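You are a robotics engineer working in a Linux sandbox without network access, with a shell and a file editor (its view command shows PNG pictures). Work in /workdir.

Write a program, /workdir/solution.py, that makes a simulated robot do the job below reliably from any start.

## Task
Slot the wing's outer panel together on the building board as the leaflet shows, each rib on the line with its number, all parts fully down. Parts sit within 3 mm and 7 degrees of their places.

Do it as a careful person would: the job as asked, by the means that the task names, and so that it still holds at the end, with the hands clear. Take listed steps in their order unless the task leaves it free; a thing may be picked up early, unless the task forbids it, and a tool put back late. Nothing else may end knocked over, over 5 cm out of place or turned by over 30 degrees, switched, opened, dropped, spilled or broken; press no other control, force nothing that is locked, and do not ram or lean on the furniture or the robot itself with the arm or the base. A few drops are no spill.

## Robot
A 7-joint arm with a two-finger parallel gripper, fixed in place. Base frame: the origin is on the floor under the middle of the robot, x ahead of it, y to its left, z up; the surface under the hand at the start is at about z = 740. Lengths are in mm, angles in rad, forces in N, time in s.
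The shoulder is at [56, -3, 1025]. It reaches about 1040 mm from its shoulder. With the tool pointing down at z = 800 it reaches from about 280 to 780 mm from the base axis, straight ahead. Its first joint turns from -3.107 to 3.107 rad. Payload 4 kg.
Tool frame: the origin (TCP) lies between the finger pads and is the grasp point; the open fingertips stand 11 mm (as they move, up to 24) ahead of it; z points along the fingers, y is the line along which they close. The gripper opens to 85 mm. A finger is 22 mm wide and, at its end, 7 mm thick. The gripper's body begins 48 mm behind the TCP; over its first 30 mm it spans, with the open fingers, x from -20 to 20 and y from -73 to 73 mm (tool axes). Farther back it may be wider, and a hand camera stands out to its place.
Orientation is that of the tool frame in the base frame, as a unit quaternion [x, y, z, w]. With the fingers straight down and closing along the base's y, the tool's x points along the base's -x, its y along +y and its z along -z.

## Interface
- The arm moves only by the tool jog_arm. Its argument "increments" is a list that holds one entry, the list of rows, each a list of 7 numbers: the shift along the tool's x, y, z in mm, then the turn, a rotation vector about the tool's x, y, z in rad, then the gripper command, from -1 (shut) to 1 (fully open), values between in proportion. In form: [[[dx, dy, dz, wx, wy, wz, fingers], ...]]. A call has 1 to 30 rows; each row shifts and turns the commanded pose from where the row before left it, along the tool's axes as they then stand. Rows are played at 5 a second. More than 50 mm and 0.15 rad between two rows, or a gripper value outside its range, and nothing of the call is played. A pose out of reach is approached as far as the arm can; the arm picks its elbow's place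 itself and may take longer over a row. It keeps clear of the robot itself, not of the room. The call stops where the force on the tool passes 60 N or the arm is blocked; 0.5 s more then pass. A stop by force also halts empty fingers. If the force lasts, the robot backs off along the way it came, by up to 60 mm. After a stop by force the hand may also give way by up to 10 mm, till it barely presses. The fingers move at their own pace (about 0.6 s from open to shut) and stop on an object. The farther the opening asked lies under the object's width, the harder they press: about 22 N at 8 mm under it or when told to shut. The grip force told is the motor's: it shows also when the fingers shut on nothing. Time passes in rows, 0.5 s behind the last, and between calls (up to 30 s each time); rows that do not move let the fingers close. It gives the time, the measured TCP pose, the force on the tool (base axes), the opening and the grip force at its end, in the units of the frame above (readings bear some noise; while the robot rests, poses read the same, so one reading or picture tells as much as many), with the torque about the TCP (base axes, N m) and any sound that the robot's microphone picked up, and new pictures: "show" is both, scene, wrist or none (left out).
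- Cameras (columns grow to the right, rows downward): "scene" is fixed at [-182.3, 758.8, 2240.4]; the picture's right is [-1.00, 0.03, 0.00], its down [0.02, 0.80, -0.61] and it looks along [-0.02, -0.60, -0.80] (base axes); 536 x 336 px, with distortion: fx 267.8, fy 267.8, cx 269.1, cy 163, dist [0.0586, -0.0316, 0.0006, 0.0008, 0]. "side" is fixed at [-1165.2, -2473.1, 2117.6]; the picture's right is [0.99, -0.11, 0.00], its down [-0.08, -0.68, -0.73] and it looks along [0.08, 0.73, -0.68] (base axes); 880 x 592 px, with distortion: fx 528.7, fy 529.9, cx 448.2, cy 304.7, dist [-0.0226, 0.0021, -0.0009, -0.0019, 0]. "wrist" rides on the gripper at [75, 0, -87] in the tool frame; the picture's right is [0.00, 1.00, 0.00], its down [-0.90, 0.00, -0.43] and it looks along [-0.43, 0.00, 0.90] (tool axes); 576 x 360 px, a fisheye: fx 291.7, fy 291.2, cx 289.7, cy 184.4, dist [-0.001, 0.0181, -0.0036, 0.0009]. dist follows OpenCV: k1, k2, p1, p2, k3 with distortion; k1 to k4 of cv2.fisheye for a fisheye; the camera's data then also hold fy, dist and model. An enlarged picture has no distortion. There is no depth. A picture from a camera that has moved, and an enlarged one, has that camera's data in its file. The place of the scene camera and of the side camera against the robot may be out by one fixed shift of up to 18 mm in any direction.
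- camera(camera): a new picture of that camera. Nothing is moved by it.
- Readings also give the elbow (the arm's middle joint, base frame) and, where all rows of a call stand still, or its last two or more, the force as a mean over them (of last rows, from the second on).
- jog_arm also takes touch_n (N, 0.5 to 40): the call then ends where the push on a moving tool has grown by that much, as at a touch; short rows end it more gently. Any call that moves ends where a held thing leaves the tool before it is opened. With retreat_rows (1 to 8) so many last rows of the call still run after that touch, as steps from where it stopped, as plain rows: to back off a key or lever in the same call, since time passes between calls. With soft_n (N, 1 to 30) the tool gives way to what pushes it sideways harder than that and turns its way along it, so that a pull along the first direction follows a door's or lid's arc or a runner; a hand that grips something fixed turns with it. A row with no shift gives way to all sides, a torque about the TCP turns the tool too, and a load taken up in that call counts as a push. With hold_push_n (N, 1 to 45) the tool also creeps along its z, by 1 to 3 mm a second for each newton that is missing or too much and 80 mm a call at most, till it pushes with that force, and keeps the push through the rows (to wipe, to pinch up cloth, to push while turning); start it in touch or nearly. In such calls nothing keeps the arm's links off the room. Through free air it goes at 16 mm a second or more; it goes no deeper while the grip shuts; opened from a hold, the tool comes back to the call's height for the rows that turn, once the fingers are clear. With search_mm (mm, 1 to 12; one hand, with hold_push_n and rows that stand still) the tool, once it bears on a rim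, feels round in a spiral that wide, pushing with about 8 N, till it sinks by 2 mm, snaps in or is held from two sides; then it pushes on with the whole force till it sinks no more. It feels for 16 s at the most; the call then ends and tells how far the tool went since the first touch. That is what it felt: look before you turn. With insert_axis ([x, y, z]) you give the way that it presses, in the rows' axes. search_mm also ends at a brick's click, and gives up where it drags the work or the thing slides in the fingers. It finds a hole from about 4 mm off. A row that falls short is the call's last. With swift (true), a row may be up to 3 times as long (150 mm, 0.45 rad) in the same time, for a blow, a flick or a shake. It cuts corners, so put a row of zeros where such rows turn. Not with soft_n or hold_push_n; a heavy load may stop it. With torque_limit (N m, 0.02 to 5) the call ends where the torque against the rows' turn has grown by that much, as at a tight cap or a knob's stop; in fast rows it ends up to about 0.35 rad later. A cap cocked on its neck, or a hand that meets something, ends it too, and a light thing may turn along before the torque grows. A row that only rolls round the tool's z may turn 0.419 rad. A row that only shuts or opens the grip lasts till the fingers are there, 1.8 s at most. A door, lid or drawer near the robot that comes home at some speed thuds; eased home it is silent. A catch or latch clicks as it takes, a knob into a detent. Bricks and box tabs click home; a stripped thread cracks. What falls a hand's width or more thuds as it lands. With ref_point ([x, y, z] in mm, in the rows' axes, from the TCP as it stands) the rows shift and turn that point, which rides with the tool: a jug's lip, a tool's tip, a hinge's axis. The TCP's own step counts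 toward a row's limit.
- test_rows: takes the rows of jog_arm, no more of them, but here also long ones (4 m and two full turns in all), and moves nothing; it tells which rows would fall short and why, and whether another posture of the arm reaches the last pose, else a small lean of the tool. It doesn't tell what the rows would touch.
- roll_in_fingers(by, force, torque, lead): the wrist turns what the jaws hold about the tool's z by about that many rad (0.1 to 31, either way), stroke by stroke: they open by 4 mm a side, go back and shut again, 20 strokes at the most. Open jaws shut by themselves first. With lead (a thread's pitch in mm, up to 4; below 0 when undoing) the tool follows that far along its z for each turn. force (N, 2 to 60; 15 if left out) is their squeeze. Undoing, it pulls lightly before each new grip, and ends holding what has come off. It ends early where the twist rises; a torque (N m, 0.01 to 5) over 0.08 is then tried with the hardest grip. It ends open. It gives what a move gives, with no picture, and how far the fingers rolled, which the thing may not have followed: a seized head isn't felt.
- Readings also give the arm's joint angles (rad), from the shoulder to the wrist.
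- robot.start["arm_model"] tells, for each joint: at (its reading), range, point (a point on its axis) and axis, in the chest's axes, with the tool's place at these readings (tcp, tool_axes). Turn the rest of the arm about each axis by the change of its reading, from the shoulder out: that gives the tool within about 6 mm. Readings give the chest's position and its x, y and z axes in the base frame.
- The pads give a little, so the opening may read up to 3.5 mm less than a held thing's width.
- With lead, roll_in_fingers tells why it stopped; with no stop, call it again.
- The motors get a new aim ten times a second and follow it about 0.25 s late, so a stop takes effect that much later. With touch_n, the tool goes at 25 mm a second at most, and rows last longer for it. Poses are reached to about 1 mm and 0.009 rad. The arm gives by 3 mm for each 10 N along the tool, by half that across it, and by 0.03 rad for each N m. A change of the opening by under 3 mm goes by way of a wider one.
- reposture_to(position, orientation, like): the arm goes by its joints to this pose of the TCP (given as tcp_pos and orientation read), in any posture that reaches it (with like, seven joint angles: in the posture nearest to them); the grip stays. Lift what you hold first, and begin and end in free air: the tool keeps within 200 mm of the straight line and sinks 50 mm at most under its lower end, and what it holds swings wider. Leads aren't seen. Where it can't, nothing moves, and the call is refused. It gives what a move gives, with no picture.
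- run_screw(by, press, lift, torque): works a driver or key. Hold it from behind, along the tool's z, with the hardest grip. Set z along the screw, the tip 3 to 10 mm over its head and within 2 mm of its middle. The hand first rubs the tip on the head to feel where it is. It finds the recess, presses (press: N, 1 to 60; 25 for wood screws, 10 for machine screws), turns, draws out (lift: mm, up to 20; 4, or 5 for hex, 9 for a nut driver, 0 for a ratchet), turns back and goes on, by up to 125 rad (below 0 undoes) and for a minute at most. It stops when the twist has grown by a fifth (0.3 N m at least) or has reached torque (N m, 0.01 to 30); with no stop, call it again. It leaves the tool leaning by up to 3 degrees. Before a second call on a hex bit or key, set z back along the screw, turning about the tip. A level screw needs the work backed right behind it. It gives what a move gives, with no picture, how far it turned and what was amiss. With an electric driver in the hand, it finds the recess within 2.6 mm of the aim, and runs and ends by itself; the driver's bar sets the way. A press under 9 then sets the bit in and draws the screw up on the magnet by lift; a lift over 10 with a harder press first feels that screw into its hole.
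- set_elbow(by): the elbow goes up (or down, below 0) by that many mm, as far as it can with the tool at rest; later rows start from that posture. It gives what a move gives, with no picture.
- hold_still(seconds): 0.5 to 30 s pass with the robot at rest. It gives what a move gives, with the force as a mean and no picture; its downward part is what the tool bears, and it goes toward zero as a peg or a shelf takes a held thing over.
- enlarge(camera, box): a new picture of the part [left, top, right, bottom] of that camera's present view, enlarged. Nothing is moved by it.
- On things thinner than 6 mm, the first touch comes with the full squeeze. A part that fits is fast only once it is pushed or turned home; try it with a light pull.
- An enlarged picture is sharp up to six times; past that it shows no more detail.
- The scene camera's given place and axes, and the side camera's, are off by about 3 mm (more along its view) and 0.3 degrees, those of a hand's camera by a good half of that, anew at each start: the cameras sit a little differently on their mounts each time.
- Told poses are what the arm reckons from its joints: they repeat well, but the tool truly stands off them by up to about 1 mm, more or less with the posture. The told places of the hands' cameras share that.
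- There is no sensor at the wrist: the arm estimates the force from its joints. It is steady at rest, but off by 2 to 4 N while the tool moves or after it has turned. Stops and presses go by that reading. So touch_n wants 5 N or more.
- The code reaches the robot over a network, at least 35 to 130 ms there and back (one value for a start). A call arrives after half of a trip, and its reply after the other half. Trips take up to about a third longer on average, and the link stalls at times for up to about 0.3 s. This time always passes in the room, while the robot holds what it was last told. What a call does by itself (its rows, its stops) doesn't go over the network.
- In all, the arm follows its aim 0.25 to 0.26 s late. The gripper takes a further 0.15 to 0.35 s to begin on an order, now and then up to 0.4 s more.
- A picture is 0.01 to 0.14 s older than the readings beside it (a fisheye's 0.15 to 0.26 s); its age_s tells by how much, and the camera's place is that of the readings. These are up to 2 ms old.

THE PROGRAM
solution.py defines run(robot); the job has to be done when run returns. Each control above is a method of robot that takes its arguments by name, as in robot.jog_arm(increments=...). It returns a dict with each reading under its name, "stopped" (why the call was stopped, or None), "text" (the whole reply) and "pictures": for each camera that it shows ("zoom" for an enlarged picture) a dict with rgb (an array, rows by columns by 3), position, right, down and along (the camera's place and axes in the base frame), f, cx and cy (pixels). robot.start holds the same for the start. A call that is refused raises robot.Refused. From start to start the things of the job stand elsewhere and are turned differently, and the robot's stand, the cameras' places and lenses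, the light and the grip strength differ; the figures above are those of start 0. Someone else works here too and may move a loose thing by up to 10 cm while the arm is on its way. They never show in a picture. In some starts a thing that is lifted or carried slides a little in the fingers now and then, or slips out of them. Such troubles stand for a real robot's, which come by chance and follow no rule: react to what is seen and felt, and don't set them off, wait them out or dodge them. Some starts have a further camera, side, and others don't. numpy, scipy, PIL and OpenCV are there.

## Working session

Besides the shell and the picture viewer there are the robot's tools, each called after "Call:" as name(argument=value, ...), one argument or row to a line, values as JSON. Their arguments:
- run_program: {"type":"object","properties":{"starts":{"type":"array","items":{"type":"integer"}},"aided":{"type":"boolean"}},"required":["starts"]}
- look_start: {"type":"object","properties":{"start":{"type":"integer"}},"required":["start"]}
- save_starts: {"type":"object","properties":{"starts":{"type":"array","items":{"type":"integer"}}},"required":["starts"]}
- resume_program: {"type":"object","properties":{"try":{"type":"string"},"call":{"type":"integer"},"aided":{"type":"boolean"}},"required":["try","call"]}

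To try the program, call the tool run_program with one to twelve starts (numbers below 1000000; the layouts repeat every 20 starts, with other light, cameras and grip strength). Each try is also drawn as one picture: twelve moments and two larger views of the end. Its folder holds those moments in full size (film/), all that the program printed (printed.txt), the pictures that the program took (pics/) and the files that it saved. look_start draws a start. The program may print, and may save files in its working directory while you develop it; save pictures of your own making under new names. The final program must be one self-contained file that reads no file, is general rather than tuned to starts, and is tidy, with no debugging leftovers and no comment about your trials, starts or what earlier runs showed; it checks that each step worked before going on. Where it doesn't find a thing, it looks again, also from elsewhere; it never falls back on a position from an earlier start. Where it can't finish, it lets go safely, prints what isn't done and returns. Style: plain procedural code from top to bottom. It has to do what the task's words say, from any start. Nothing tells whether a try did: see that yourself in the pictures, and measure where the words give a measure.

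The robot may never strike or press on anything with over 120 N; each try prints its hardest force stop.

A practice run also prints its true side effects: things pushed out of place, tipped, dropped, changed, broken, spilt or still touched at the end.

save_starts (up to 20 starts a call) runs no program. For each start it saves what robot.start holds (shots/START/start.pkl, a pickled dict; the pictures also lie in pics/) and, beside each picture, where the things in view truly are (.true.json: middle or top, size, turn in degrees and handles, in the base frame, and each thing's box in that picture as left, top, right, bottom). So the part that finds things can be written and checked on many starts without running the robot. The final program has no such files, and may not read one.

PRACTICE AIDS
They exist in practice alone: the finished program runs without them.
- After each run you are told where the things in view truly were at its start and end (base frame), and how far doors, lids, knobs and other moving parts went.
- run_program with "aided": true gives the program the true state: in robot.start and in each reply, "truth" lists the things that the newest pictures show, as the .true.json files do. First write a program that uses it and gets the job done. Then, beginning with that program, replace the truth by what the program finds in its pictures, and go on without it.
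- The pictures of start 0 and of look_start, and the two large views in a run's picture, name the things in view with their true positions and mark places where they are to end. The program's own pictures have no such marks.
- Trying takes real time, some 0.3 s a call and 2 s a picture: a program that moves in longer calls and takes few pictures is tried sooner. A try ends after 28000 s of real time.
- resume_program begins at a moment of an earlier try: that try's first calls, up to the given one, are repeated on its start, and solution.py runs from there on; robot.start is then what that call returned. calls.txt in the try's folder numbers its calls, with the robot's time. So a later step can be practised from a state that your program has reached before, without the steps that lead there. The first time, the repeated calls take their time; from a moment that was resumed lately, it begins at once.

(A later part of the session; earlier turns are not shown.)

```bash
cd /workdir && cat src/c_see.py src/d_search.py src/e_arm.py
```

```text
# ---------------------------------------------------------------- seeing

MOUNT = frame((75, 0, -87.1), (0, -0.4445, 0)) @ frame(turn=(0, 0, np.pi / 2))  # the hand camera on the tool


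def camera_pose(picture):
    axes = np.column_stack([picture[key] for key in ("right", "down", "along")])
    return frame(picture["position"], Rotation.from_matrix(axes).as_rotvec())


def white_of(pictures):
    """The camera's colour cast, from the brighter and paler part of its pictures."""
    pixels = np.concatenate([picture["rgb"][::4, ::4].reshape(-1, 3) for picture in pictures]) + 1.0
    pixels = pixels[(pixels.max(1) < 252) & (pixels.min(1) > 0.7 * pixels.max(1))]
    pixels = pixels[pixels.sum(1) >= np.percentile(pixels.sum(1), 60)]
    return np.median(pixels / pixels.mean(1, keepdims=True), axis=0)


def make_view(picture, eye, white, screens):
    """A picture with its camera, its maps of edges, ink lines and colours, and what blocks it."""
    rgb = cv2.GaussianBlur((picture["rgb"] / white).astype(np.float32), (0, 0), 0.8)
    level = cv2.GaussianBlur(rgb.mean(2), (0, 0), 8) + 30
    dx, dy = (cv2.Sobel(rgb, -1, *order, scale=1 / 8) / level[..., None] for order in ((1, 0), (0, 1)))
    xx, xy, yy = (dx * dx).mean(2), (dx * dy).mean(2), (dy * dy).mean(2)
    faint = max(0.008 ** 2, 5 * np.median(xx + yy))
    red = cv2.GaussianBlur(rgb[..., 0], (0, 0), max(0.7, picture["f"] / 600))
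    ink = np.dstack([cv2.Sobel(red, -1, *order) / level for order in ((2, 0), (1, 1), (0, 2))])
    return {"eye": eye, "f": picture["f"], "centre": np.array([picture["cx"], picture["cy"]]),
            "size": np.array(rgb.shape[1::-1]), "screens": screens,
            "edges": np.dstack([xx, xy, yy]) / faint,
            "ink": ink / max(0.015, 5 * np.median(abs(ink))),
            "grain": np.dstack([xx - yy, 2 * xy]) / (xx + yy + 4 * faint)[..., None],
            "hsv": cv2.cvtColor(rgb + 8, cv2.COLOR_RGB2HSV)}


def likeness(view, paint):
    hue, spread_of_hue, saturation = paint
    off = ((view["hsv"][..., 0] - hue + 180) % 360 - 180) / spread_of_hue
    return np.exp(-0.5 * off ** 2) * (2 * view["hsv"][..., 1] / saturation - 1).clip(0, 1)


def to_pixels(view, points):
    """Pixels of points that are given in the camera's frame."""
    return view["centre"] + view["f"] * points[..., :2] / np.maximum(points[..., 2:], 1)


def values_at(image, pixels, method=cv2.INTER_LINEAR):
    return cv2.remap(image, pixels.astype(np.float32), None, method)


def in_sight(samples, pose, view, obstacles):
    """Those edge or ink samples of a model that should show in the view."""
    placed = carried_samples(pose, samples)
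    eye = view["eye"][:3, 3]
    facing = np.einsum("ijk,ik->ij", placed[:, 2:], unit(eye - placed[:, 0]))
    sharp = (samples[:, 2] * samples[:, 3]).sum(1) < 0.7
    pixels = to_pixels(view, moved(inv(view["eye"]), placed[:, 0]))
    shown = (facing.max(1) > 0.05) & (sharp | (facing.min(1) < 0)) & ((pixels > 4) & (pixels < view["size"] - 5)).all(1)
    clear = placed[shown, 0] + 0.4 * unit(placed[shown, 2] + placed[shown, 3])
    return samples[shown][~hidden(clear, eye, [*obstacles, *view["screens"]])]


def lines_near(samples, pose, view, kind, painted, freedom, pivot):
    """The clearest lines of the picture that run alongside each sample, as far off as the freedom allows.

    Gives rows that tell how a twist about the pivot shifts each sample, the lines' offsets,
    both in multiples of the measuring noise, and how clear each line is, from 0 to 1.
    An edge counts for little unless the thing's paint shows just inside it.
    """
    to_camera = inv(view["eye"]) @ pose
    points = samples[:, 0]
    rays = points - inv(to_camera)[:3, 3]
    across = unit(np.cross(rays, samples[:, 1]))
    rows = np.c_[across, np.cross(points - pivot, across)]
    noise = np.hypot(0.12, 0.4 * norm(rays, axis=1, keepdims=True) / view["f"])
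    steps = (2.5 * norm(rows * freedom, axis=1, keepdims=True).clip(0, 4) + 4 * noise) * np.linspace(-1, 1, 121)
    pixels = to_pixels(view, moved(to_camera, points[:, None] + steps[..., None] * across[:, None]))
    tensors = values_at(view[kind], pixels, cv2.INTER_CUBIC)
    nx, ny = unit(across @ to_camera[:2, :3].T).T
    strength = np.einsum("ijk,ik->ij", tensors, np.c_[nx * nx, 2 * nx * ny, ny * ny])
    peaks = (strength == cv2.dilate(strength, np.ones((1, 7)))) & (strength > 0.7 * (tensors[..., 0] + tensors[..., 2]))
    peaks[:, [0, -1]] = False
    clarity = peaks * (1 - 1 / np.sqrt(strength.clip(1)))
    if kind == "edges":
        inward = -np.sign(((samples[:, 2] + samples[:, 3]) * across).sum(1, keepdims=True)) * np.c_[nx, ny]
        clarity *= (3 * values_at(painted, pixels + 2.5 * inward[:, None])).clip(0.3, 1)
    best = np.argsort(-clarity, axis=1)[:, :6]
    return rows / noise, np.take_along_axis(steps / noise, best, 1), np.take_along_axis(clarity, best, 1)


def best_twist(rows, offsets, clarity, trials, freedom, so_far):
    """Draws each trial twist to the lines nearest to it. Gives the best, and the share of samples on a line."""
    prior = np.diag((1 + len(rows) / 100) / np.square(freedom))
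    telling = ((rows @ inv(rows.T @ rows + prior)) * rows).sum(1)
    telling = (telling / telling.mean()).clip(0.5, 4)
    for scale in (4, 3, 2, 2, 1.5, 1.2, 1.2):
        misses = offsets - (trials @ rows.T)[..., None]
        pulls = clarity / (1 + (misses / scale) ** 2)
        miss, pull = np.take_along_axis(misses, pulls.argmax(2)[..., None], 2)[..., 0], pulls.max(2)
        weighted = rows.T * (telling * pull / (1 + (miss / scale) ** 2))[:, None]
        drive = weighted @ miss[..., None] - ((so_far + trials) @ prior)[..., None]
        trials = trials + np.linalg.solve(weighted @ rows + prior, drive)[..., 0]
    best = np.argmax(pull @ telling - 0.7 * (so_far + trials) ** 2 @ prior.diagonal())
    return trials[best], float(np.average((abs(miss[best]) < 2) & (pull[best] > 0), weights=telling))


def fit(thing, pose, views, obstacles, freedom, pivot=None):
    """Refines a pose on the edges in the views. Gives it with the share of the edges that agree.

    freedom is the pose's uncertainty along and about the model's axes through the pivot.
    """
    model, paints = thing["model"], [likeness(view, thing["paint"]) for view in views]
    pivot = model["middle"] if pivot is None else pivot
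    start, change = pose, np.zeros(6)
    for count, width in ((150, 1.0), (20, 0.2), (1, 0.0)):
        found = []
        for (view, painted), kind in itertools.product(zip(views, paints), sorted({"edges", "ink"} & set(model))):
            samples = in_sight(model[kind], pose, view, [(model, pose), *obstacles])
            if len(samples) > 5:
                found.append(lines_near(samples, pose, view, kind, painted, width * np.array(freedom), pivot))
        if not found:
            return start, 0.0
        trials = np.random.default_rng(0).normal(size=(count, 6)) * freedom * np.linspace(0, 1.5 * width, count)[:, None]
        step, agreement = best_twist(*map(np.concatenate, zip(*found)), trials, freedom, change)
        change += step
        pose = start @ frame(change[:3]) @ turn_about(pivot, change[3:])
    return pose, agreement


def best_fit(thing, poses, *how):
    """The best of the fits from several poses, of which the first is the likeliest."""
    fits = [fit(thing, pose, *how) for pose in poses]
    best = max(fits, key=lambda result: result[1])
    return best if best[1] > fits[0][1] + 0.05 else fits[0]


def thinned(samples, count):
    return samples[np.random.default_rng(0).permutation(len(samples))[:count]]


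def top_marks(model, pose, count):
    """What a model shows from above, about its middle: points on it, points just off it, and weighted edges."""
    skin, edges, up, itself = model["skin"], model["edges"], pose[2, :3], [(model, np.eye(4))]
    skin = thinned(skin[skin[:, 1] @ up > 0.5], 3 * count)
    on = skin[~hidden(skin[:, 0] + 0.5 * skin[:, 1], 1e4 * up, itself), 0][:count]
    edges = edges[((edges[:, 2:] @ up).max(1) > 0.5) & ((edges[:, 2:] @ up).min(1) < 0.5)]
    edges = edges[~hidden(edges[:, 0] + 0.5 * (edges[:, 2] + edges[:, 3]), 1e4 * up, itself)]
    lengthwise = abs(edges[:, 1, 0]) > 0.5
    kinds = [thinned(edges[lengthwise], count), thinned(edges[~lengthwise], count // 2)]
    weights = np.concatenate([np.full(len(kind), share / len(kind)) for kind, share in zip(kinds, (0.6, 0.4))])
    edges = np.concatenate(kinds)
    off = edges[:, 0] + 3 * unit(np.cross(up, np.cross(edges[:, 2] + edges[:, 3], up)))
    off = thinned(off[~hidden(off - 30 * up, 1e4 * up, itself)], count // 2)
    return {"points": np.concatenate([on, off, edges[:, 0], edges[:, 0] + edges[:, 1]]) - model["middle"],
            "cuts": np.cumsum([len(on), len(off), len(edges)]), "weights": weights}


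def uncovered(view, obstacles):
    """1 for the pixels that are clear of the obstacles and of a border round them, else 0."""
    free = np.ones(view["size"][::-1], np.float32)
    for model, pose in obstacles:
        for solid in model["solids"]:
            corners = moved(inv(view["eye"]) @ pose, solid["corners"])
            hull = cv2.convexHull(to_pixels(view, corners).clip(-2e4, 2e4).round().astype(np.int32))
            border = int(5 * view["f"] / max(150, corners[:, 2].mean())) + 1
            cv2.polylines(cv2.fillConvexPoly(free, hull, 0), [hull], True, 0, border)
    return free


def clue_map(view, paint, others):
    """Channels: how much of the paint shows off the other things, the edges' grain (two), and what is in sight."""
    painted, seen = likeness(view, paint) * uncovered(view, others), uncovered(view, view["screens"])
    return np.dstack([painted, view["grain"], seen]) * seen[..., None]


def painted_spots(view, clues, height):
    """Where a paint shows, taken to be at this height."""
    rows, columns = np.nonzero(clues[..., 0] > 0.5)
    rays = np.c_[(np.c_[columns, rows] - view["centre"]) / view["f"], np.ones(len(rows))] @ view["eye"][:3, :3].T
    return view["eye"][:3, 3] + rays * (height - view["eye"][2, 3]) / rays[:, 2:]


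def place_of(model, pose):
    """A pose as the search handles it: the x, y and z of the model's middle, then yaw, pitch and roll."""
    return np.r_[moved(pose, model["middle"]), Rotation.from_matrix(pose[:3, :3]).as_euler("ZYX")]


def pose_at(model, place):
    return frame(place[:3], Rotation.from_euler("ZYX", place[3:]).as_rotvec()) @ frame(-model["middle"])


def ratings(marks, places, views, maps):
    """How well the marks suit the views at each of the places."""
    on, off, edges = marks["cuts"]
    result = []
    for batch in np.array_split(places, len(places) // 4000 + 1):
        turns = Rotation.from_euler("ZYX", batch[:, 3:]).as_matrix()
        world = (marks["points"] @ turns.swapaxes(1, 2) + batch[:, None, :3]).astype(np.float32)
        paint, grain, seen = 0, 0, 0
        for view, clues in zip(views, maps):
            pixels = to_pixels(view, moved(inv(view["eye"]).astype(np.float32), world))
            found = values_at(clues, pixels[:, :edges])
            ax, ay = np.moveaxis(pixels[:, edges:] - pixels[:, off:edges], -1, 0)
            across = (ay * ay - ax * ax) * found[:, off:, 1] - 2 * ax * ay * found[:, off:, 2]
            paint, grain, seen = paint + found[..., 0], grain + across / (ax * ax + ay * ay + 1e-9), seen + found[..., 3]
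        paint, grain, seen = paint / seen.clip(1), grain / seen[:, off:].clip(1), seen.clip(0, 1)
        colour = paint[:, :on].mean(1) - 0.4 * paint[:, on:off].mean(1)
        shown = seen.mean(1).clip(0.75)
        result.append(colour.clip(0) / shown * (0.3 + grain @ marks["weights"] / shown))
    return np.concatenate(result)


def leaders(places, scores, apart, count):
    """The best places that are not too like one another."""
    order = np.argsort(-scores)
    return order[np.sort(np.unique(np.rint(places[order] / apart), axis=0, return_index=True)[1])[:count]]


def search(thing, pose, views, others=(), shift=950, turn=np.pi, loose=False):
    """Slides and turns a thing to where the views show it best. Gives the pose and its rating.

    With a wide shift it is tried wherever its paint shows. Only a loose thing may also rise and tilt.
    """
    model, random = thing["model"], np.random.default_rng(0)
    start, marks, finer = place_of(model, pose), top_marks(model, pose, 24), top_marks(model, pose, 80)
    length, girth = norm(model["size"]), norm(model["size"][1:])
    scale = np.array([1, 1, 1, 3 / length, 3 / length, 2 / girth])
    span = np.array([shift, shift, 18 * loose, turn, min(0.3, 25 / length) * loose, 0.5 * loose])
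    places = start + span * random.uniform(-1, 1, (40000 if shift > 50 else 12000 if loose else 3000, 6))
    clues = [clue_map(view, thing["paint"], others) for view in views]
    if shift > 50:
        spots = np.concatenate([painted_spots(view, clue, start[2]) for view, clue in zip(views, clues)])
        spots = spots[norm(spots - start[:3], axis=1) < shift]
        if len(spots) == 0:
            return pose, 0.0
        on = random.choice(marks["points"][:marks["cuts"][0]], len(places))
        places[:, :2] = (random.choice(spots, len(places)) - Rotation.from_euler("ZYX", places[:, 3:]).apply(on))[:, :2]
    for step in (3, 3, 2, 2, 1, 1, 0.5, 0.3) if shift > 10 else (1, 0.5, 0.3, 0.2):
        maps = [cv2.GaussianBlur(clue, (0, 0), 0.1 + 0.5 * step * view["f"] / (view["eye"][2, 3] - start[2]))
                for view, clue in zip(views, clues)]
        places = places.clip(start - 1.7 * span, start + 1.7 * span)
        if loose:
            ups = Rotation.from_euler("ZYX", places[:, 3:]).as_matrix()[:, 2]
            places[:, 2] = places[:, 2].clip(TABLE - 1 + (ups @ (model["middle"] - model["corners"]).T).max(1))
        scores = ratings(marks, places, views, maps)
        places, marks = places[leaders(places, scores, 4 * step * scale, 40 if step > 0.5 else 12)], finer
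        best, slides = places[0], np.arange(-min(shift, 90), min(shift, 90), step)
        jumps = random.standard_t(1.5, (40, *places.shape)).clip(-15, 15) * scale * step / (2 + loose)
        ways = [(np.cos(yaw), np.sin(yaw), 0, 0, 0, 0) for yaw in (best[3], best[3] + np.pi / 2)]
        places = np.concatenate([places, *(places + jumps), *(best + np.outer(slides, way) for way in ways)])
    return pose_at(model, best), float(scores.max())


# ---------------------------------------------------------------- moving

SHOULDER = np.array([60.0, 0.0, 1025.0])
WRIST = (0, 0, -309.5)  # in the tool's frame
UPPER_ARM, FOREARM = 420.8, 314.3
STRETCH = (258, 724)  # least and most distance from the shoulder to the wrist
LEAST_BEND = 0.35  # a straighter wrist may flip over


def upright(position, yaw, pitch=0.0):
    """The tool pointing down, with its camera side towards yaw; pitch swings the fingers that way."""
    return frame(position, (0, 0, yaw)) @ frame(turn=(np.pi, 0, 0)) @ frame(turn=(0, pitch, 0))


def to_polar(pose):
    offset, yaw = pose[:3, 3] - SHOULDER, heading(pose[:3, 0])
    lean = twist(inv(upright(offset, yaw)) @ pose)[3:]
    return np.r_[norm(offset[:2]), heading(offset), offset[2], wrapped(yaw - heading(offset)), lean]


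def from_polar(radius, azimuth, height, yaw, *lean):
    position = SHOULDER + (radius * np.cos(azimuth), radius * np.sin(azimuth), height)
    return upright(position, azimuth + yaw) @ frame(turn=lean)


def overreach(pose):
    """By how much a pose of the tool puts the wrist too far from the shoulder, or (below 0) too near."""
    arm = moved(pose, WRIST) - SHOULDER
    stretch = np.clip(norm(arm), *STRETCH)
    slope = np.arccos((stretch ** 2 + FOREARM ** 2 - UPPER_ARM ** 2) / (2 * stretch * FOREARM)) - np.arcsin(unit(arm)[2])
    bend = np.arccos(pose[:2, 2] @ unit(arm[:2])) - slope
    return norm(arm) - stretch + 200 * min(0, bend - LEAST_BEND)


def lean_to_reach(pose, pivot):
    """The least turn about the pivot that brings a pose of the tool within the arm's reach."""
    axis = unit(np.cross(pose[:3, 3] - SHOULDER, (0, 0, 1))) * np.sign(overreach(pose))
    for angle in np.arange(0, 0.7, 0.005):
        if overreach(turn_about(pivot, angle * axis) @ pose) == 0:
            break
    return turn_about(pivot, angle * axis)


def reachable(pose):
    return lean_to_reach(pose, pose[:3, 3]) @ pose


def take_reading(cell, reading):
    cell["reading"] = reading
    cell["tool"] = frame(reading["tcp_pos"], Rotation.from_quat(reading["orientation"]).as_rotvec())


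def track_aim(cell):
    """Corrects the pose that the arm is believed to aim at, by recursive least squares on the readings.

    Rows are relative, so a small error in that pose's orientation would grow with the distance gone.
    Gives False if the reading is too far off to be such an error.
    """
    rows, noise = np.eye(6), np.diag(np.repeat((0.5, 0.004), 3) ** 2)
    rows[:3, 3:] = np.cross(np.eye(3), cell["aim"][:3, 3]).T
    error = np.r_[(cell["tool"] - cell["aim"])[:3, 3], twist(cell["tool"] @ inv(cell["aim"]))[3:]]
    cell["evidence"] = 0.9 * cell["evidence"] + rows.T @ inv(noise) @ rows
    step = np.linalg.solve(cell["evidence"], rows.T @ inv(noise) @ error)
    cell["aim"] = frame(step[:3], step[3:]) @ cell["aim"]
    return error @ inv(noise) @ (error - rows @ step) < 50


def reset_aim(cell):
    cell["aim"], cell["evidence"] = cell["tool"], np.zeros((6, 6))
    track_aim(cell)


def play(cell, poses, gap=None, rest=0, **options):
    """Takes the tool through the poses, one a row, with the fingers set to this gap. True if it got there."""
    cell["gap"] = cell["gap"] if gap is None else gap
    poses = [cell["aim"], *poses]
    poses += poses[-1:] * rest
    rows = [[*twist(inv(a) @ b).tolist(), min(1.0, cell["gap"] / 42.5 - 1)] for a, b in zip(poses, poses[1:])]
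    for first in range(0, len(rows), 30):
        take_reading(cell, cell["robot"].jog_arm(increments=[rows[first:first + 30]], **options))
        if cell["reading"]["stopped"]:
            break
    cell["aim"] = poses[-1]
    arrived = not cell["reading"]["stopped"] and norm((cell["tool"] - cell["aim"])[:3, 3]) < 10
    if arrived and norm((poses[-1] - poses[0])[:3, 3]) > 15:
        arrived = track_aim(cell)
    if not arrived:
        note("SHORT", tw(inv(cell["aim"]) @ cell["tool"]))
        reset_aim(cell)
    return arrived


def move(cell, *targets, pace=40, **options):
    """Goes through the targets in arcs round the robot, at pace mm a row."""
    poses = []
    for start, end in itertools.pairwise(map(to_polar, [cell["aim"], *targets])):
        change = end - start
        length = norm(change[:3] * (1, max(start[0], end[0]), 1))
        count = int(max(length / pace, (abs(change[1] + change[3]) + norm(change[4:])) / 0.14)) + 1
        poses += [from_polar(*place) for place in np.linspace(start, end, count + 1)[1:]]
    return play(cell, poses, **options)


def go_high(cell, target, gap=None):
    """Goes to the target without passing lower than a safe height on the way."""
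    safe = TABLE + 105
    ends = [reachable(raised(pose, safe - pose[2, 3])) for pose in (cell["aim"], target) if pose[2, 3] < safe]
    return move(cell, *ends, target, gap=gap, rest=1)


def tidy_posture(cell, limit=0.8):
    """Brings the elbow back over the line from the shoulder to the hand, if it has wandered off."""
    joints, azimuth = cell["reading"]["joint angles"], float(to_polar(cell["aim"])[1])
    if abs(joints[2]) < limit and joints[5] > 0:
        return
    pose = from_polar(480, azimuth, TABLE + 220 - SHOULDER[2], 0, 0, 0, 0)
    go_high(cell, pose)
    try:
        take_reading(cell, cell["robot"].reposture_to(
            position=pose[:3, 3].tolist(), orientation=Rotation.from_matrix(pose[:3, :3]).as_quat().tolist(),
            like=[azimuth, 0.48, 0, 1.52, 0, 1.14, 0]))
        reset_aim(cell)
    except cell["robot"].Refused:
        note("refused")


# ---------------------------------------------------------------- looking

def photograph(cell, points=None, margin=12):
    """An enlarged picture from the hand camera that holds the points, or the widest useful one."""
    lens = cell["robot"].start["pictures"]["wrist"]
    size, centre = np.array(lens["rgb"].shape[1::-1]), np.array([lens["cx"], lens["cy"]])
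    low, high = centre - 200, centre + 200
    if points is not None:
        rays = moved(inv(cell["tool"] @ MOUNT), points)
        pixels = centre + lens["f"] * unit(rays[:, :2]) * np.arccos(unit(rays)[:, 2:])
        low, high = pixels.min(0) - margin, pixels.max(0) + margin
    low = low.clip((centre - 220).clip(0), size - 60)
    box = np.r_[low, high.clip(low + 60, np.minimum(centre + 220, size))]
    time.sleep(0.6)  # a picture is older than its readings, so the arm must have been at rest a while
    return cell["robot"].enlarge(camera="wrist", box=box.astype(int).tolist())["pictures"]["zoom"]


def view_of(cell, picture):
    tool = camera_pose(picture) @ inv(MOUNT)
    hand = (hand_shape(cell["reading"]["finger_gap"]), tool)
    return {**make_view(picture, tool @ MOUNT @ cell["lens error"], cell["white"], [hand]), "tool": tool}


def vantage(point, yaw, distance, pitch=0.0, aside=0.0):
    """A pose of the tool from which the camera sees the point just over the fingers."""
    pose = upright((0, 0, 0), yaw, pitch)
    pose[:3, 3] = point - moved(pose @ MOUNT, distance * unit(np.array([aside, -0.12, 1])))
    return lean_to_reach(pose, point) @ pose


def outward(axis, point):
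    """The heading of an axis through the point, taken the way round that leads away from the robot."""
    return heading(axis if axis[:2] @ (point - SHOULDER)[:2] > 0 else -axis)


def inspect(cell, model, pose, pitch, aside, margin):
    """Goes where the whole of a thing shows from close by, and takes a view of it."""
    middle, length = moved(pose, model["middle"]), model["size"][0]
    yaw = outward(np.cross(pose[:3, 0], (0, 0, 1)) if length > 250 else pose[:3, 0], middle)
    go_high(cell, vantage(middle, yaw, min(225, 125 + 0.4 * length) + margin, pitch, aside), gap=0)
    return view_of(cell, photograph(cell, moved(pose, model["corners"]), margin))


def overview(cell, model, pose, margin=35):
    """A view of a thing from high above, with the fingers out of the way."""
    middle = moved(pose, model["middle"])
    go_high(cell, vantage(middle, heading(middle - SHOULDER), 400, 0.35), gap=85)
    return view_of(cell, photograph(cell, moved(pose, model["corners"]), margin))
```

```bash
cd /workdir && cat src/f_find.py src/z_dev.py
```

```text
# ---------------------------------------------------------------- finding things

# Freedoms of a fit: along and about a model's x, y and z.
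ON_ITS_BASE = (3, 3, 0.7, 0.0005, 0.0005, 0.03)
IN_ITS_RACK = (1.5, 1, 0.5, 0.01, 0.002, 0.02)
SET_DOWN = (1.5, 1, 2, 0.02, 0.02, 0.01)
FALLEN = (1.5, 1, 1.5, 0.1, 0.02, 0.01)
IN_THE_HAND = (2.5, 0.3, 1, 0.01, 0.01, 0.005)
UNCALIBRATED = (2, 2, 3, 0.01, 0.01, 0.01)
CALIBRATED = (0.5, 0.5, 0.3, 0.001, 0.001, 0.002)
FANS = ((440, 0.0), (360, 0.3), (500, -0.3))  # radius and turn of each survey of the table
RACK_HEIGHTS = {"strips": 12, "ribs": 6, "brace": 4, "tray": 14, "servo": 0}


def things(cell):
    return [cell["board"], *cell["parts"]]


def shapes(cell, but=()):
    """The models and poses of all things whose places are known."""
    return [(thing["model"], thing["pose"]) for thing in things(cell)
            if thing["pose"] is not None and not any(thing is other for other in but)]


def contents(cell, rack):
    return [thing for thing in things(cell) if thing["rack"] == rack]


def survey(cell, radius, turn):
    """Views from above in a fan over the table."""
    azimuths = np.radians([-35, 0, 35, 70]) + turn
    pictures = []
    for azimuth in azimuths[::-1] if to_polar(cell["aim"])[1] > azimuths.mean() else azimuths:
        go_high(cell, from_polar(radius, azimuth, TABLE + 370 - SHOULDER[2], 0, 0, 0.4, 0), gap=85)
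        pictures.append(photograph(cell))
    cell.setdefault("white", white_of(pictures))
    return [view_of(cell, picture) for picture in pictures]


def find_board(cell, views):
    """Finds the board's exact pose, and how the camera sits on the hand, from views all round it."""
    board, pairs = cell["board"], []
    guess, rating = search(board, frame((0, 0, TABLE + 14)), views)
    note("board", rating)
    if rating < 0.1:
        return
    for x, yaw, pitch, distance in ((-60, 1.5, 0, 170), (-70, 0, 0, 170), (20, 0, 0.5, 220),
                                    (110, 0, 0, 170), (100, -1.5, 0, 170), (20, -1.5, 0.5, 200)):
        go_high(cell, vantage(moved(guess, (x, 20, 0)), heading(guess[:3, 1]) + yaw, distance, pitch))
        view = view_of(cell, photograph(cell))
        pose, _ = search(board, guess, [view], shift=6, turn=0.02)
        pose, agreement = fit(board, pose, [view], [], UNCALIBRATED)
        if agreement > 0.4:
            pairs.append((view["eye"], inv(view["eye"]) @ pose))
    if len(pairs) < 4:
        return

    def mismatch(values):
        error, pose = frame(values[:3], values[3:6]), guess @ frame(values[6:9], values[9:])
        gaps = [twist(inv(pose) @ eye @ error @ seen) / (0.3, 0.3, 0.4, 0.0015, 0.0015, 0.001) for eye, seen in pairs]
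        return np.r_[np.ravel(gaps), values[:6] / (1.5, 1.5, 2.5, 0.003, 0.003, 0.003), pose[2, :2] / 0.001]

    values = least_squares(mismatch, np.zeros(12), loss="soft_l1", x_scale="jac").x
    note("lens", len(pairs), values * np.tile([1, 1, 1, 1e3, 1e3, 1e3], 2), abs(mismatch(values)).max())
    cell["lens error"] = cell["lens error"] @ frame(values[:3], values[3:6])
    for thing in contents(cell, "board"):
        thing["pose"] = guess @ frame(values[6:9], values[9:]) @ thing["home"]


def locate(cell, thing, pose, views, others, **limits):
    """Finds a thing in the views, then makes sure of it from right above. Gives its pose and that view."""
    model, ruled_out = thing["model"], []
    for _ in range(3):
        guess, rating = search(thing, pose, views, [*others, *ruled_out], **limits)
        if rating < 0.1:
            break
        view = overview(cell, model, guess)
        found, rating = search(thing, pose, [view], others, **limits)
        found, agreement = fit(thing, found, [view], [], ON_ITS_BASE)
        note("locate", thing.get("name"), twist(found), rating, agreement)
        if rating > 0.25 and agreement > 0.35:
            return found, view
        ruled_out.append((model, guess))
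    return None, None


def find_ribs(cell, views):
    """Finds the rack of ribs and tells them apart by their lengths."""
    ribs = contents(cell, "ribs")
    bays = [frame((0, 28 * (k - 4.5), 0)) for k in range(-1, 11)]
    rack = {"model": group((ribs[7]["model"], bay) for bay in bays[1:-1]), "paint": WOOD}
    pose, view = locate(cell, rack, frame((0, 0, TABLE + RACK_HEIGHTS["ribs"])), views, shapes(cell))
    if pose is None:
        return
    clues = cv2.GaussianBlur(clue_map(view, WOOD, []), (0, 0), 1.0)
    options = []
    for turned in (pose, pose @ turn_about(rack["model"]["middle"], (0, 0, np.pi))):
        slides = np.arange(-24, 24, 0.6)
        shifts = np.array([[*turned[:2, :2] @ (slide, bay[1, 3] + side), 0, 0, 0, 0]
                           for slide in slides for bay in bays for side in (-0.6, 0, 0.6)])
        table = np.array([ratings(top_marks(model, turned, 200), place_of(model, turned) + shifts, [view], [clues])
                          for model in (part["model"] for part in ribs)])
        for slide, scores in zip(slides, table.reshape(10, len(slides), len(bays), 3).max(3).swapaxes(0, 1)):
            pairing = linear_sum_assignment(scores, maximize=True)
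            options.append((scores[pairing].mean(), turned @ frame((slide, 0, 0)), pairing[1]))
    _, pose, order = max(options, key=lambda option: option[0])
    for part, k in zip(ribs, order):
        part["pose"] = pose @ bays[k]


def find_rack(cell, rack, views):
    parts = contents(cell, rack)
    paint = parts[0]["paint"]
    model = group((part["model"], frame((0, part["bay"], 0))) for part in parts if part["paint"] == paint)
    pose, _ = locate(cell, {"model": model, "paint": paint}, frame((0, 0, TABLE + RACK_HEIGHTS[rack])), views, shapes(cell))
    if pose is not None:
        for part in parts:
            part["pose"] = pose @ frame((0, part["bay"], 0))


def take_stock(cell):
    """Finds the board and all the parts, surveying the table anew while any is missing."""
    for fan in FANS:
        views = survey(cell, *fan)
        if cell["board"]["pose"] is None:
            find_board(cell, views)
        for rack in RACK_HEIGHTS:
            if cell["board"]["pose"] is None or contents(cell, rack)[0]["pose"] is not None:
                continue
            if rack == "ribs":
                find_ribs(cell, views)
            else:
                find_rack(cell, rack, views)
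        if all(part["pose"] is not None for part in cell["parts"]):
            return True
    return False


def follow(cell, part, views):
    """Finds again a part's rack that has been moved with all that is in it."""
    mates, back = contents(cell, part["rack"]), inv(part["pose"])
    model = group((mate["model"], back @ mate["pose"]) for mate in mates if mate["paint"] == part["paint"])
    pose, _ = locate(cell, {"model": model, "paint": part["paint"]}, part["pose"], views, shapes(cell, mates),
                     shift=300, turn=1.2 if len(mates) > 1 else np.pi)
    if pose is not None:
        for mate in mates:
            mate["pose"] = pose @ back @ mate["pose"]
    return pose is not None


def lies_at(model, pose, expected):
    return norm(moved(pose, model["corners"]) - moved(expected, model["corners"]), axis=1).max() < 2.8


def lookalikes(cell, part):
    return shapes(cell, [thing for thing in things(cell) if thing is part or thing["paint"] != part["paint"]])


def examine(cell, part):
    """Looks closely at where a part should be and, if it is clearly there, takes its exact pose."""
    model, expected = part["model"], part["pose"]
    view = inspect(cell, model, expected, 0.1, 0.3 * (100 < model["size"][0] < 250), 25)
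    nearby, rating = search(part, expected, [view], lookalikes(cell, part), shift=6, turn=0.03)
    pose, agreement = best_fit(part, [expected, nearby], [view], shapes(cell, [part]),
                               IN_ITS_RACK if part["rack"] else SET_DOWN)
    note("see" if part["rack"] else "check", part["name"], tw(inv(expected) @ pose), rating, agreement, cell["reading"]["time"])
    if rating < 0.3 or agreement < 0.55 or not (part["rack"] or lies_at(model, pose, expected)):
        return False
    part["pose"] = pose
    return True


def resting_rolls(model):
    """A thing that is taller than it is thick may also come to lie on either side."""
    return (0, np.pi / 2, -np.pi / 2) if model["size"][2] > 1.1 * model["size"][1] else (0,)


def study(cell, part, guess):
    """Finds how a part lies near the guess, whichever side is up, from three close views."""
    model, others = part["model"], lookalikes(cell, part)
    views = [inspect(cell, model, guess, pitch, aside, 50) for pitch, aside in ((0, 0.3), (0, -0.3), (0.6, 0))]
    x, y, _, yaw, _, _ = place_of(model, guess)
    found = [search(part, guess, views, others, shift=1, turn=0)]
    found += [search(part, pose_at(model, (x, y, TABLE + 22, yaw + turn, 0, roll)), views, others, 20, 0.25, loose=True)
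              for turn in np.arange(0, 6, np.pi if model["size"][0] > 60 else np.pi / 2) for roll in resting_rolls(model)]
    note("study", part["name"], np.array([rating for _, rating in found]) * 100)
    least = max(0.35, 0.75 * max(rating for _, rating in found))
    poses = [pose for pose, rating in found if rating > least]
    if not poses:
        return False
    pose, agreement = best_fit(part, poses, views, shapes(cell, [part]), FALLEN)
    note("studied", place_of(model, pose) * (1, 1, 1, 57.3, 57.3, 57.3), agreement, cell["reading"]["time"])
    if agreement > 0.55:
        part["pose"] = pose
    return agreement > 0.55


def hunt(cell, part, views, distance):
    """Looks for a part that has got loose, up to about this distance from where it was."""
    model, ruled_out = part["model"], shapes(cell, [part])
    x, y = place_of(model, part["pose"])[:2]
    for _ in range(2):
        found = [search(part, pose_at(model, (x, y, TABLE + 22, 0, 0, roll)), views, ruled_out, distance, loose=True)
                 for roll in resting_rolls(model)]
        guess, rating = max(found, key=lambda result: result[1])
        note("hunt", part["name"], place_of(model, guess) * (1, 1, 1, 57.3, 57.3, 57.3), rating)
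        if rating < 0.15:
            break
        if study(cell, part, guess):
            return True
        ruled_out.append((model, guess))
    return False


def find(cell, part):
    """Makes sure of where a part is, looking ever more widely if it isn't where it was left."""
    if examine(cell, part) or not part["rack"] and study(cell, part, part["pose"]):
        return True
    trouble(cell, part, "not there")
    for fan, distance in ((None, 150), (FANS[0], 200), (FANS[1], 400)):
        views = survey(cell, *fan) if fan else [overview(cell, part["model"], part["pose"], 130)]
        if part["rack"] and follow(cell, part, views) and examine(cell, part) or hunt(cell, part, views, distance):
            return True
    return False


# ---- development hooks
import pickle,time,traceback
np.set_printoptions(suppress=True,precision=1,linewidth=200)
_LOG=open('notes.txt','w');_PICS=[];_FITS=[];_CELL={};_MOVES=[];_READ=[];_LIMIT=1000
def tw(T): return twist(T)*[1,1,1,1e3,1e3,1e3]
def note(*a):
    print(f'[{len(_PICS)-1}]',*[round(float(x),2) if isinstance(x,(float,np.floating)) else x for x in a],file=_LOG,flush=True)
def _state(cell): return {p.get('name','board'):(p['pose'],p['rack']) for p in [cell['board'],*cell['parts']]}
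_view_of=view_of
def view_of(cell,picture):
    v=_view_of(cell,picture);v['n']=len(_PICS);_CELL['c']=cell
    _PICS.append(dict(pic={**picture,'rgb':cv2.imencode('.png',picture['rgb'])[1]},eye=v['eye'],white=cell['white'],gap=cell['reading']['finger_gap'],tool=v['tool'],time=cell['reading']['time'],
        poses={k:p[0] for k,p in _state(cell).items()},state=_state(cell),lens=cell['lens error']))
    return v
_fit=fit
def fit(thing,pose,view,*a,**k):
    r=_fit(thing,pose,view,*a,**k)
    for v in view if isinstance(view,list) else [view]: _FITS.append((v['n'],thing.get('name','board' if thing is _CELL['c']['board'] else None),pose,r[0],r[1]))
    return r
_take=take_reading
def take_reading(cell,r):
    _take(cell,r);_READ.append((r['time'],cell['tool'],r['joint angles'],r['finger_gap'],r['contact_force'],r['text'].split('chest axes')[-1].partition('\n')[2][:300]))
    if r['time']>_LIMIT: raise TimeoutError('dev limit')
    if r.get('stopped') or 'sound' in r.get('text','') : note('EVENT',r['time'],(r.get('stopped') or '')[:60],r['tcp_pos'],r['finger_gap'],r['contact_force'],{k:v for k,v in r.items() if 'sound' in k or 'hear' in k})
_track=track_aim
def track_aim(cell):
    _MOVES.append((cell['reading']['time'],cell['aim'],cell['tool']));return _track(cell)
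def trouble(cell,part,why):
    note('TROUBLE',part['name'],why,cell['reading']['time'],cell['reading']['tcp_pos'],cell['reading']['finger_gap'])
    r=cell['robot'].camera(camera='scene')
    note('TRUTH',[(t['name'],t['centre'],t['yaw'],t['tilt']) for t in r.get('truth',[]) if t['name']==part['name'] or t['tilt']>3])
def snap(cell): view_of(cell,photograph(cell,moved(cell['tool'],[(-30,-50,25),(-30,50,25),(60,0,25),(0,0,-20)])))
class _Dropper:
    def __init__(s,robot): s.r=robot;s.left=None
    def __getattr__(s,k): return getattr(s.r,k)
    def jog_arm(s,increments,**k):
        rows=[list(r) for r in increments[0]]
        if s.left is not None:
            if s.left<len(rows):
                g=rows[0][6];rows=rows[:s.left+3];rows+=[[0]*6+[g] for _ in range(s.left+7-len(rows))]
                for r in rows[s.left:s.left+3]: r[6]=min(1,(_CELL['c']['load']+10)/42.5-1)
                note('DROP');s.left=None
            else: s.left-=len(rows)
        return s.r.jog_arm(increments=[rows],**k)
_MODE='job';_LIMIT=1300
_install=install;_place=place
def place(cell,part,held):
    if _MODE=='drops' and not part.get('dropped') and _RNG.random()<0.22:
        part['dropped']=True;cell['robot'].left=int(_RNG.integers(3,9))
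    _place(cell,part,held)
_sight_in=sight_in
def sight_in(cell,*a):
    cell['robot'].left=None;return _sight_in(cell,*a)
def _drill(cell,_):
    P=cell['parts'];order=_RNG.permutation([0,1,14,15,16]);ribs=_RNG.permutation(np.arange(4,14))
    for i in [x for pair in zip(ribs,order) for x in pair]:
        part=P[i];tidy_posture(cell)
        if not examine(cell,part): continue
        part['stand']=part['pose'];held=pick(cell,part)
        if held is None: continue
        rack=part['rack'];part['rack']=None;cell['robot'].left=int(_RNG.integers(5,10))
        if carry(cell,raised(over_home(part,held,cell['board']['pose']),44-part['home'][2,3])): play(cell,[],rest=5)
        abandon(cell,part,held)
        for n in range(4):
            tidy_posture(cell)
            if not find(cell,part): note('RESULT',part['name'],'not found');break
            d=twist(inv(part['stand'])@part['pose'])
            if abs(d[1])<4 and abs(d[2])<3 and abs(d[3])<.15: note('RESULT',part['name'],'back',n,d);part['rack']=rack;break
            if n==3: note('RESULT',part['name'],'failed');break
            held=pick(cell,part)
            if held is not None: (stand_up if edgewise(held) else put_back)(cell,part,held)
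    raise TimeoutError
_run=run
def run(robot):
    global _RNG,install
    t=time.process_time();_RNG=np.random.default_rng(int(robot.start['pictures']['wrist']['rgb'].sum()))
    if _MODE=='drill': install=_drill
    try:_run(_Dropper(robot))
    except TimeoutError: note('limit')
    except Exception: note(traceback.format_exc());print('CRASH')
    note('cpu',time.process_time()-t)
    pickle.dump((_PICS,_FITS),open('log.pkl','wb'));pickle.dump(_MOVES,open('moves.pkl','wb'));pickle.dump(_READ,open('read.pkl','wb'))
```

```bash
cd /workdir && cat src/g_job.py
```

```text
# ---------------------------------------------------------------- handling the parts

NUDGES = ((0, -1), (0, 1), (-0.8, 0), (0.8, 0), (0, -2), (0, 2), (-1.7, 0), (1.7, 0), (0, 0))  # on the board
DOWN = 1.8  # a part counts as seated when the arm tells that it is less high than this
TIME_LIMIT = 2400


def home_of(cell, part):
    return cell["board"]["pose"] @ part["home"]


def height_over(cell, target):
    return cell["tool"][2, 3] - target[2, 3]


def holding(cell):
    return abs(cell["reading"]["finger_gap"] - cell["load"]) < 1.2 + 0.1 * cell["load"]


def close_on(cell, width):
    cell["load"] = width
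    play(cell, [], gap=max(0, width - 10), rest=4)
    return holding(cell)


def let_go(cell):
    play(cell, [], gap=max(cell["load"], cell["reading"]["finger_gap"]) + 6, rest=4)
    move(cell, cell["aim"] @ frame((0, 0, -35)), pace=15)


def abandon(cell, part, held):
    """Gives up carrying a part. If it is still between the fingers, it is lowered till it touches something."""
    if cell["reading"]["finger_gap"] > cell["gap"] + 1.5:
        move(cell, raised(cell["aim"], TABLE + 26 - cell["aim"][2, 3]), pace=5, touch_n=7)
    middle = moved(cell["tool"] @ held, part["model"]["middle"])
    if norm((middle - moved(part["pose"], part["model"]["middle"]))[:2]) > 10:
        part["pose"] = pose_at(part["model"], (*middle[:2], TABLE + 20, heading((cell["tool"] @ held)[:3, 0]), 0, 0))
    let_go(cell)


def free_pinches(cell, part):
    """Ways to take a part when things lie out of order: by its sides or, near its balance, by its top and bottom edges.

    Each is a cost, the frame on the part that the fingertips go to, the width, and the opening to come with.
    """
    model, board, (width, x, z) = part["model"], cell["board"], part["grip"]
    roll, own = place_of(model, part["pose"])[5], model["edges"][:, 0]
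    around = np.concatenate([moved(inv(part["pose"]) @ pose, other[kind][:, 0]) for kind in ("skin", "edges")
                             for other, pose in [*shapes(cell, [part]), (board["model"]["slab"], board["pose"])]])
    around = around[abs(around[:, 1]) < 60]
    stations = x + np.arange(-60, 61, 5)
    stations = stations[abs(stations - model["middle"][0]) < max(1, model["size"][0] / 2 - 18)]
    for along, lean, rise in itertools.product(stations, np.linspace(-0.45, 0.45, 7), (0, 0.5)):
        skew = roll - lean
        flat = 1.05 < abs(skew) < 2.1 and abs(along - model["balance"]) < 7 and len(resting_rolls(model)) > 1
        if not flat and abs(skew) > 0.65:
            continue
        pinch = frame((along, 0, z + rise * (model["size"][2] - z)), (-skew, 0, 0))
        near = moved(inv(pinch), own[abs(own[:, 0] - along) < 12])
        low, high = near.min(0), near.max(0)
        pinch = pinch @ frame((0, (low[1] + high[1]) / 2, low[2] * flat))
        points = moved(inv(pinch), around[abs(around[:, 0] - along) < 13])
        for spare in (6, 3):
            opening = high[1] - low[1] + spare
            in_the_way = points[abs(points[:, 1]) < opening / 2 + 7.5 + 0.75 * points[:, 2].clip(0, 10), 2]
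            sunk = TABLE - (part["pose"] @ pinch)[2, 3] + (opening / 2 + 7) * abs(np.sin(lean))
            cost = 2 * max(0, sunk - 1, *in_the_way) + abs(along - x) / 15 + 3 * rise - spare / 3
            yield cost + 3 * abs(lean) + 4 * np.sin(2 * skew) ** 2, pinch, opening - spare if flat else width, opening


def choose_grasp(pinch, width, places):
    """The tool's pose on a part, leaning as little as the reach to these places of the part allows."""
    options = []
    for yaw, pitch in itertools.product((0, np.pi), np.arange(-0.3, 0.31, 0.02)):
        grasp = pinch @ upright((0, 0, 0), yaw, pitch) @ frame((0, 0, -finger_reach(width)))
        strain = sum(abs(overreach(raised(place @ grasp, 30))) for place in places)
        winding = max(abs(to_polar(place @ grasp)[3]) for place in places)
        options.append((strain + 150 * abs(pitch) + 20 * winding, grasp))
    return min(options, key=lambda option: option[0])[1]


def squared(held, point):
    """A part's pose in the tool's frame once the pads have shut flat on its sides, at this point of it."""
    along, across = unit(held[:3, 0] * (1, 0, 1)), (0, np.sign(held[1, 1]), 0)
    turn = Rotation.from_matrix(np.c_[along, across, np.cross(along, across)]).as_rotvec()
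    return frame(moved(held, point) * (1, 0, 1), turn) @ frame(-point)


def fingertips(cell, held):
    """Where the fingertips are on the held part."""
    return moved(inv(held), (0, 0, finger_reach(cell["load"])))


def edgewise(held):
    """Whether a part is held by its top and bottom edges."""
    return abs(held[2, 2]) < 0.65


def pick(cell, part):
    """Takes hold of a part. Gives its pose in the tool's frame, or None."""
    width, x, z = part["grip"]
    ways = [(0, frame((x, 0, z)), width, width + 6)]
    if not all(other["rack"] for other in cell["parts"]):
        ways = [way for way in free_pinches(cell, part) if way[0] < 12]
    if not ways:
        note("no free pinch")
        return None
    cost, pinch, width, opening = min(ways, key=lambda way: way[0])
    places = [part["pose"]] if edgewise(pinch) else [part["pose"], home_of(cell, part) @ frame((x, 0, z)) @ inv(pinch)]
    target = part["pose"] @ choose_grasp(pinch, width, places)
    if not move(cell, target @ frame((0, 0, -35)), gap=opening):
        tidy_posture(cell, 0)
        return None
    for _ in range(2):
        if move(cell, target, pace=5, touch_n=12):
            break
    note("grasp", tw(inv(target) @ cell["tool"])[:3], cost, twist(pinch)[:4], opening)
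    if height_over(cell, target) > (2.5 if part["rack"] else 5) or not close_on(cell, width):
        note("missed", cell["reading"]["finger_gap"])
        play(cell, [], gap=opening, rest=4)
        move(cell, target @ frame((0, 0, -45)), pace=15)
        return None
    held = inv(cell["tool"]) @ part["pose"]
    return held if edgewise(held) else squared(held, pinch[:3, 3] * (1, 0, 1))


def carry(cell, target):
    """Lifts the held part clear and takes it to the target. True if it has got there."""
    move(cell, raised(cell["aim"], 30), pace=10)
    if holding(cell) and not go_high(cell, target) and holding(cell):
        tidy_posture(cell, 0)
        go_high(cell, target)
    return holding(cell) and norm((cell["tool"] - target)[:3, 3]) < 4


def lower(cell, aim):
    """Steps down towards the aim till the arm lags behind, which means that it bears on something."""
    while True:
        level = max(height_over(cell, aim) - 4.5, -3.5)
        free = move(cell, raised(aim, level), pace=5)
        if not free or height_over(cell, aim) - level > 2.2 or level == -3.5:
            note(" down", level, tw(inv(aim) @ cell["tool"]), cell["reading"]["contact_force"])
            return height_over(cell, aim)


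def seat(cell, target):
    """Lowers the held part. Where it meets something, it is lifted and tried a little aside. Gives its height."""
    aim = target
    height = lowest = lower(cell, aim)
    for nudge in NUDGES:
        if height <= DOWN or not holding(cell):
            break
        lifted, aim = raised(aim, height + 2), frame(cell["board"]["pose"][:3, :2] @ nudge) @ target
        move(cell, lifted, lifted, raised(aim, height + 1.5))
        height = lower(cell, aim)
        if height < lowest - 1.5:
            target, lowest = aim, height
    move(cell, raised(aim, height - 0.5))
    return height


def put_back(cell, part, held):
    """Stands the held part where it first stood."""
    target = raised(part["stand"], max(0, -fingertips(cell, held)[2])) @ inv(held)
    if carry(cell, reachable(raised(target, 35))):
        note("put back", seat(cell, reachable(target)))
        part["pose"] = part["stand"]
        let_go(cell)
    else:
        abandon(cell, part, held)


def swing(cell, target):
    """Goes to the target by turning about the wrist."""
    change = twist(inv(cell["aim"] @ frame(WRIST)) @ target @ frame(WRIST))
    return play(cell, [cell["aim"] @ frame(share * change[:3]) @ turn_about(WRIST, share * change[3:])
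                       for share in np.linspace(0.05, 1, 20)], rest=1)


def stand_up(cell, part, held):
    """Uprights a part that lay flat and is held by its top and bottom edges, and puts it back in its rack.

    The hand rolls till the part stands on the lower pad, leaning towards the palm. When the fingers
    ease off it lies down on that pad, and they can shut on its sides.
    """
    model, side = part["model"], np.sign(part["pose"][2, 1])
    _, width, height = model["size"]
    foot = np.array([model["balance"], 0, model["corners"][:, 2].min()])
    level = from_polar(480, to_polar(cell["aim"])[1], TABLE + 330 - SHOULDER[2], 0, 0, 0, 0)
    lean = np.clip(np.arctan2(width, height) + 0.12 + np.arcsin(held[2, 2]), 0, 0.9)
    if not carry(cell, level):
        abandon(cell, part, held)
        return
    if swing(cell, level @ turn_about(WRIST, (-np.sign(held[1, 2]) * (np.pi / 2 + lean), 0, 0))):
        snap(cell)
        play(cell, [], gap=np.hypot(width, height) + 4, rest=6)
        snap(cell)
        close_on(cell, width)
        snap(cell)
    note("flipped", cell["reading"]["finger_gap"], cell["reading"]["joint angles"])
    swing(cell, level)
    cell["load"] = width
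    toppled = held @ turn_about(foot + (0, side * width / 2, 0), (-side * np.pi / 2, 0, 0))
    put_back(cell, part, squared(toppled, foot))


# ---------------------------------------------------------------- building the wing

def over_home(part, held, board_pose):
    """The tool's pose that puts the held part home, tipped a little if the arm can't reach it otherwise."""
    width, x, z = part["grip"]
    home = raised(board_pose @ part["home"], max(0, -z - part["home"][2, 3]))  # the fingertips may touch first
    target = home @ inv(held)
    return lean_to_reach(raised(target, part["entry"]), moved(home, (x, -width / 2, 0))) @ target


def sight_in(cell, part, held):
    """Sees how the part lies in the hand and the board under it. Gives the tool's pose that puts it home, or None."""
    board, (_, x, z) = cell["board"], part["grip"]
    sight = min(105, part["model"]["size"][0] / 2 + 25)
    view = view_of(cell, photograph(cell, moved(cell["tool"], [(-10, -35, 25), (-10, 35, 25), (sight, 0, 25)])))
    pose, agreement = fit(part, view["tool"] @ held, [view], [], IN_THE_HAND, (x, 0, z))
    note("held", part["name"], tw(inv(view["tool"] @ held) @ pose), agreement)
    around = [*shapes(cell, [board, part]), (part["model"], pose)]
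    site, agreement = fit(board, board["pose"], [view], around, CALIBRATED, moved(part["home"], (x, 0, 0)))
    note("site", tw(inv(board["pose"] @ part["home"]) @ site @ part["home"]), agreement)
    return over_home(part, inv(view["tool"]) @ pose, site) if agreement > 0.45 else None


def place(cell, part, held):
    """Carries the held part to the board and seats it.

    It is first held over the plain plan beside its place, where its edges show well. A part that feels
    too high from two sightings has likely slid down in the fingers, so it is let go to be looked at.
    """
    for aside in ((-20, 12, 0), (-14, -12, 0)):
        beside = over_home(part, held, cell["board"]["pose"]) @ frame(aside)
        if not carry(cell, raised(beside, 44 - part["home"][2, 3])):
            trouble(cell, part, "lost")
            abandon(cell, part, held)
            return
        target = sight_in(cell, part, held)
        if target is None:
            put_back(cell, part, held)
            find_board(cell, survey(cell, *FANS[0]))
            return
        move(cell, raised(target, height_over(cell, target)), raised(target, part["entry"]), pace=15)
        part["pose"] = home_of(cell, part)
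        height = seat(cell, target) if holding(cell) else 0
        note("seated", part["name"], height)
        if height <= DOWN or not holding(cell):
            break
    let_go(cell)


def install(cell, part):
    """Fits one part, going back to it a few times if it isn't seen to be in its place."""
    for tries_left in range(4, -1, -1):
        tidy_posture(cell)
        if cell["reading"]["time"] > TIME_LIMIT or not find(cell, part):
            return
        if lies_at(part["model"], part["pose"], home_of(cell, part)):
            part["pose"], part["rack"] = home_of(cell, part), "board"
        if part["rack"] == "board" or not tries_left:
            return
        part.setdefault("stand", part["pose"])
        held = pick(cell, part)
        part["rack"] = None
        if held is None:
            continue
        if edgewise(held):
            stand_up(cell, part, held)
        elif abs(fingertips(cell, held)[0] - part["grip"][1]) > 7:
            put_back(cell, part, held)
        else:
            place(cell, part, held)


def unfitted(parts):
    return [part for part in parts if part["rack"] != "board"]


def review(cell):
    """Looks over the whole wing once more. Gives the parts that are no longer in their places."""
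    board = cell["board"]
    views = [inspect(cell, board["model"], board["pose"] @ frame((x, 0, 0)), pitch, 0, 0)
             for x, pitch in ((-110, 0.1), (-110, 0.6), (110, 0.6), (110, 0.1))]
    for part in contents(cell, "board")[1:]:
        pose, agreement = fit(part, part["pose"], views, shapes(cell, [part]), FALLEN)
        note("review", part["name"], tw(inv(part["pose"]) @ pose), agreement, lies_at(part["model"], pose, part["pose"]))


def run(robot):
    steps = kit()
    cell = {"robot": robot, "gap": 85, "load": 0, "lens error": np.eye(4), "parts": sum(steps, []),
            "board": {"model": building_board(), "paint": RED, "home": np.eye(4), "rack": "board", "pose": None}}
    take_reading(cell, robot.start)
    reset_aim(cell)
    tidy_posture(cell)
    for step in steps if take_stock(cell) else []:
        for _ in range(2):  # a part that has fallen among others may come free once they are gone
            for part in unfitted(step):
                install(cell, part)
        if unfitted(step):
            break
    if not unfitted(cell["parts"]):
        review(cell)
    go_high(cell, reachable(raised(cell["aim"], 60)))
    left = [part["name"] for part in unfitted(cell["parts"])]
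    print("Not fitted: " + ", ".join(left) if left else "All parts are in place.")
```

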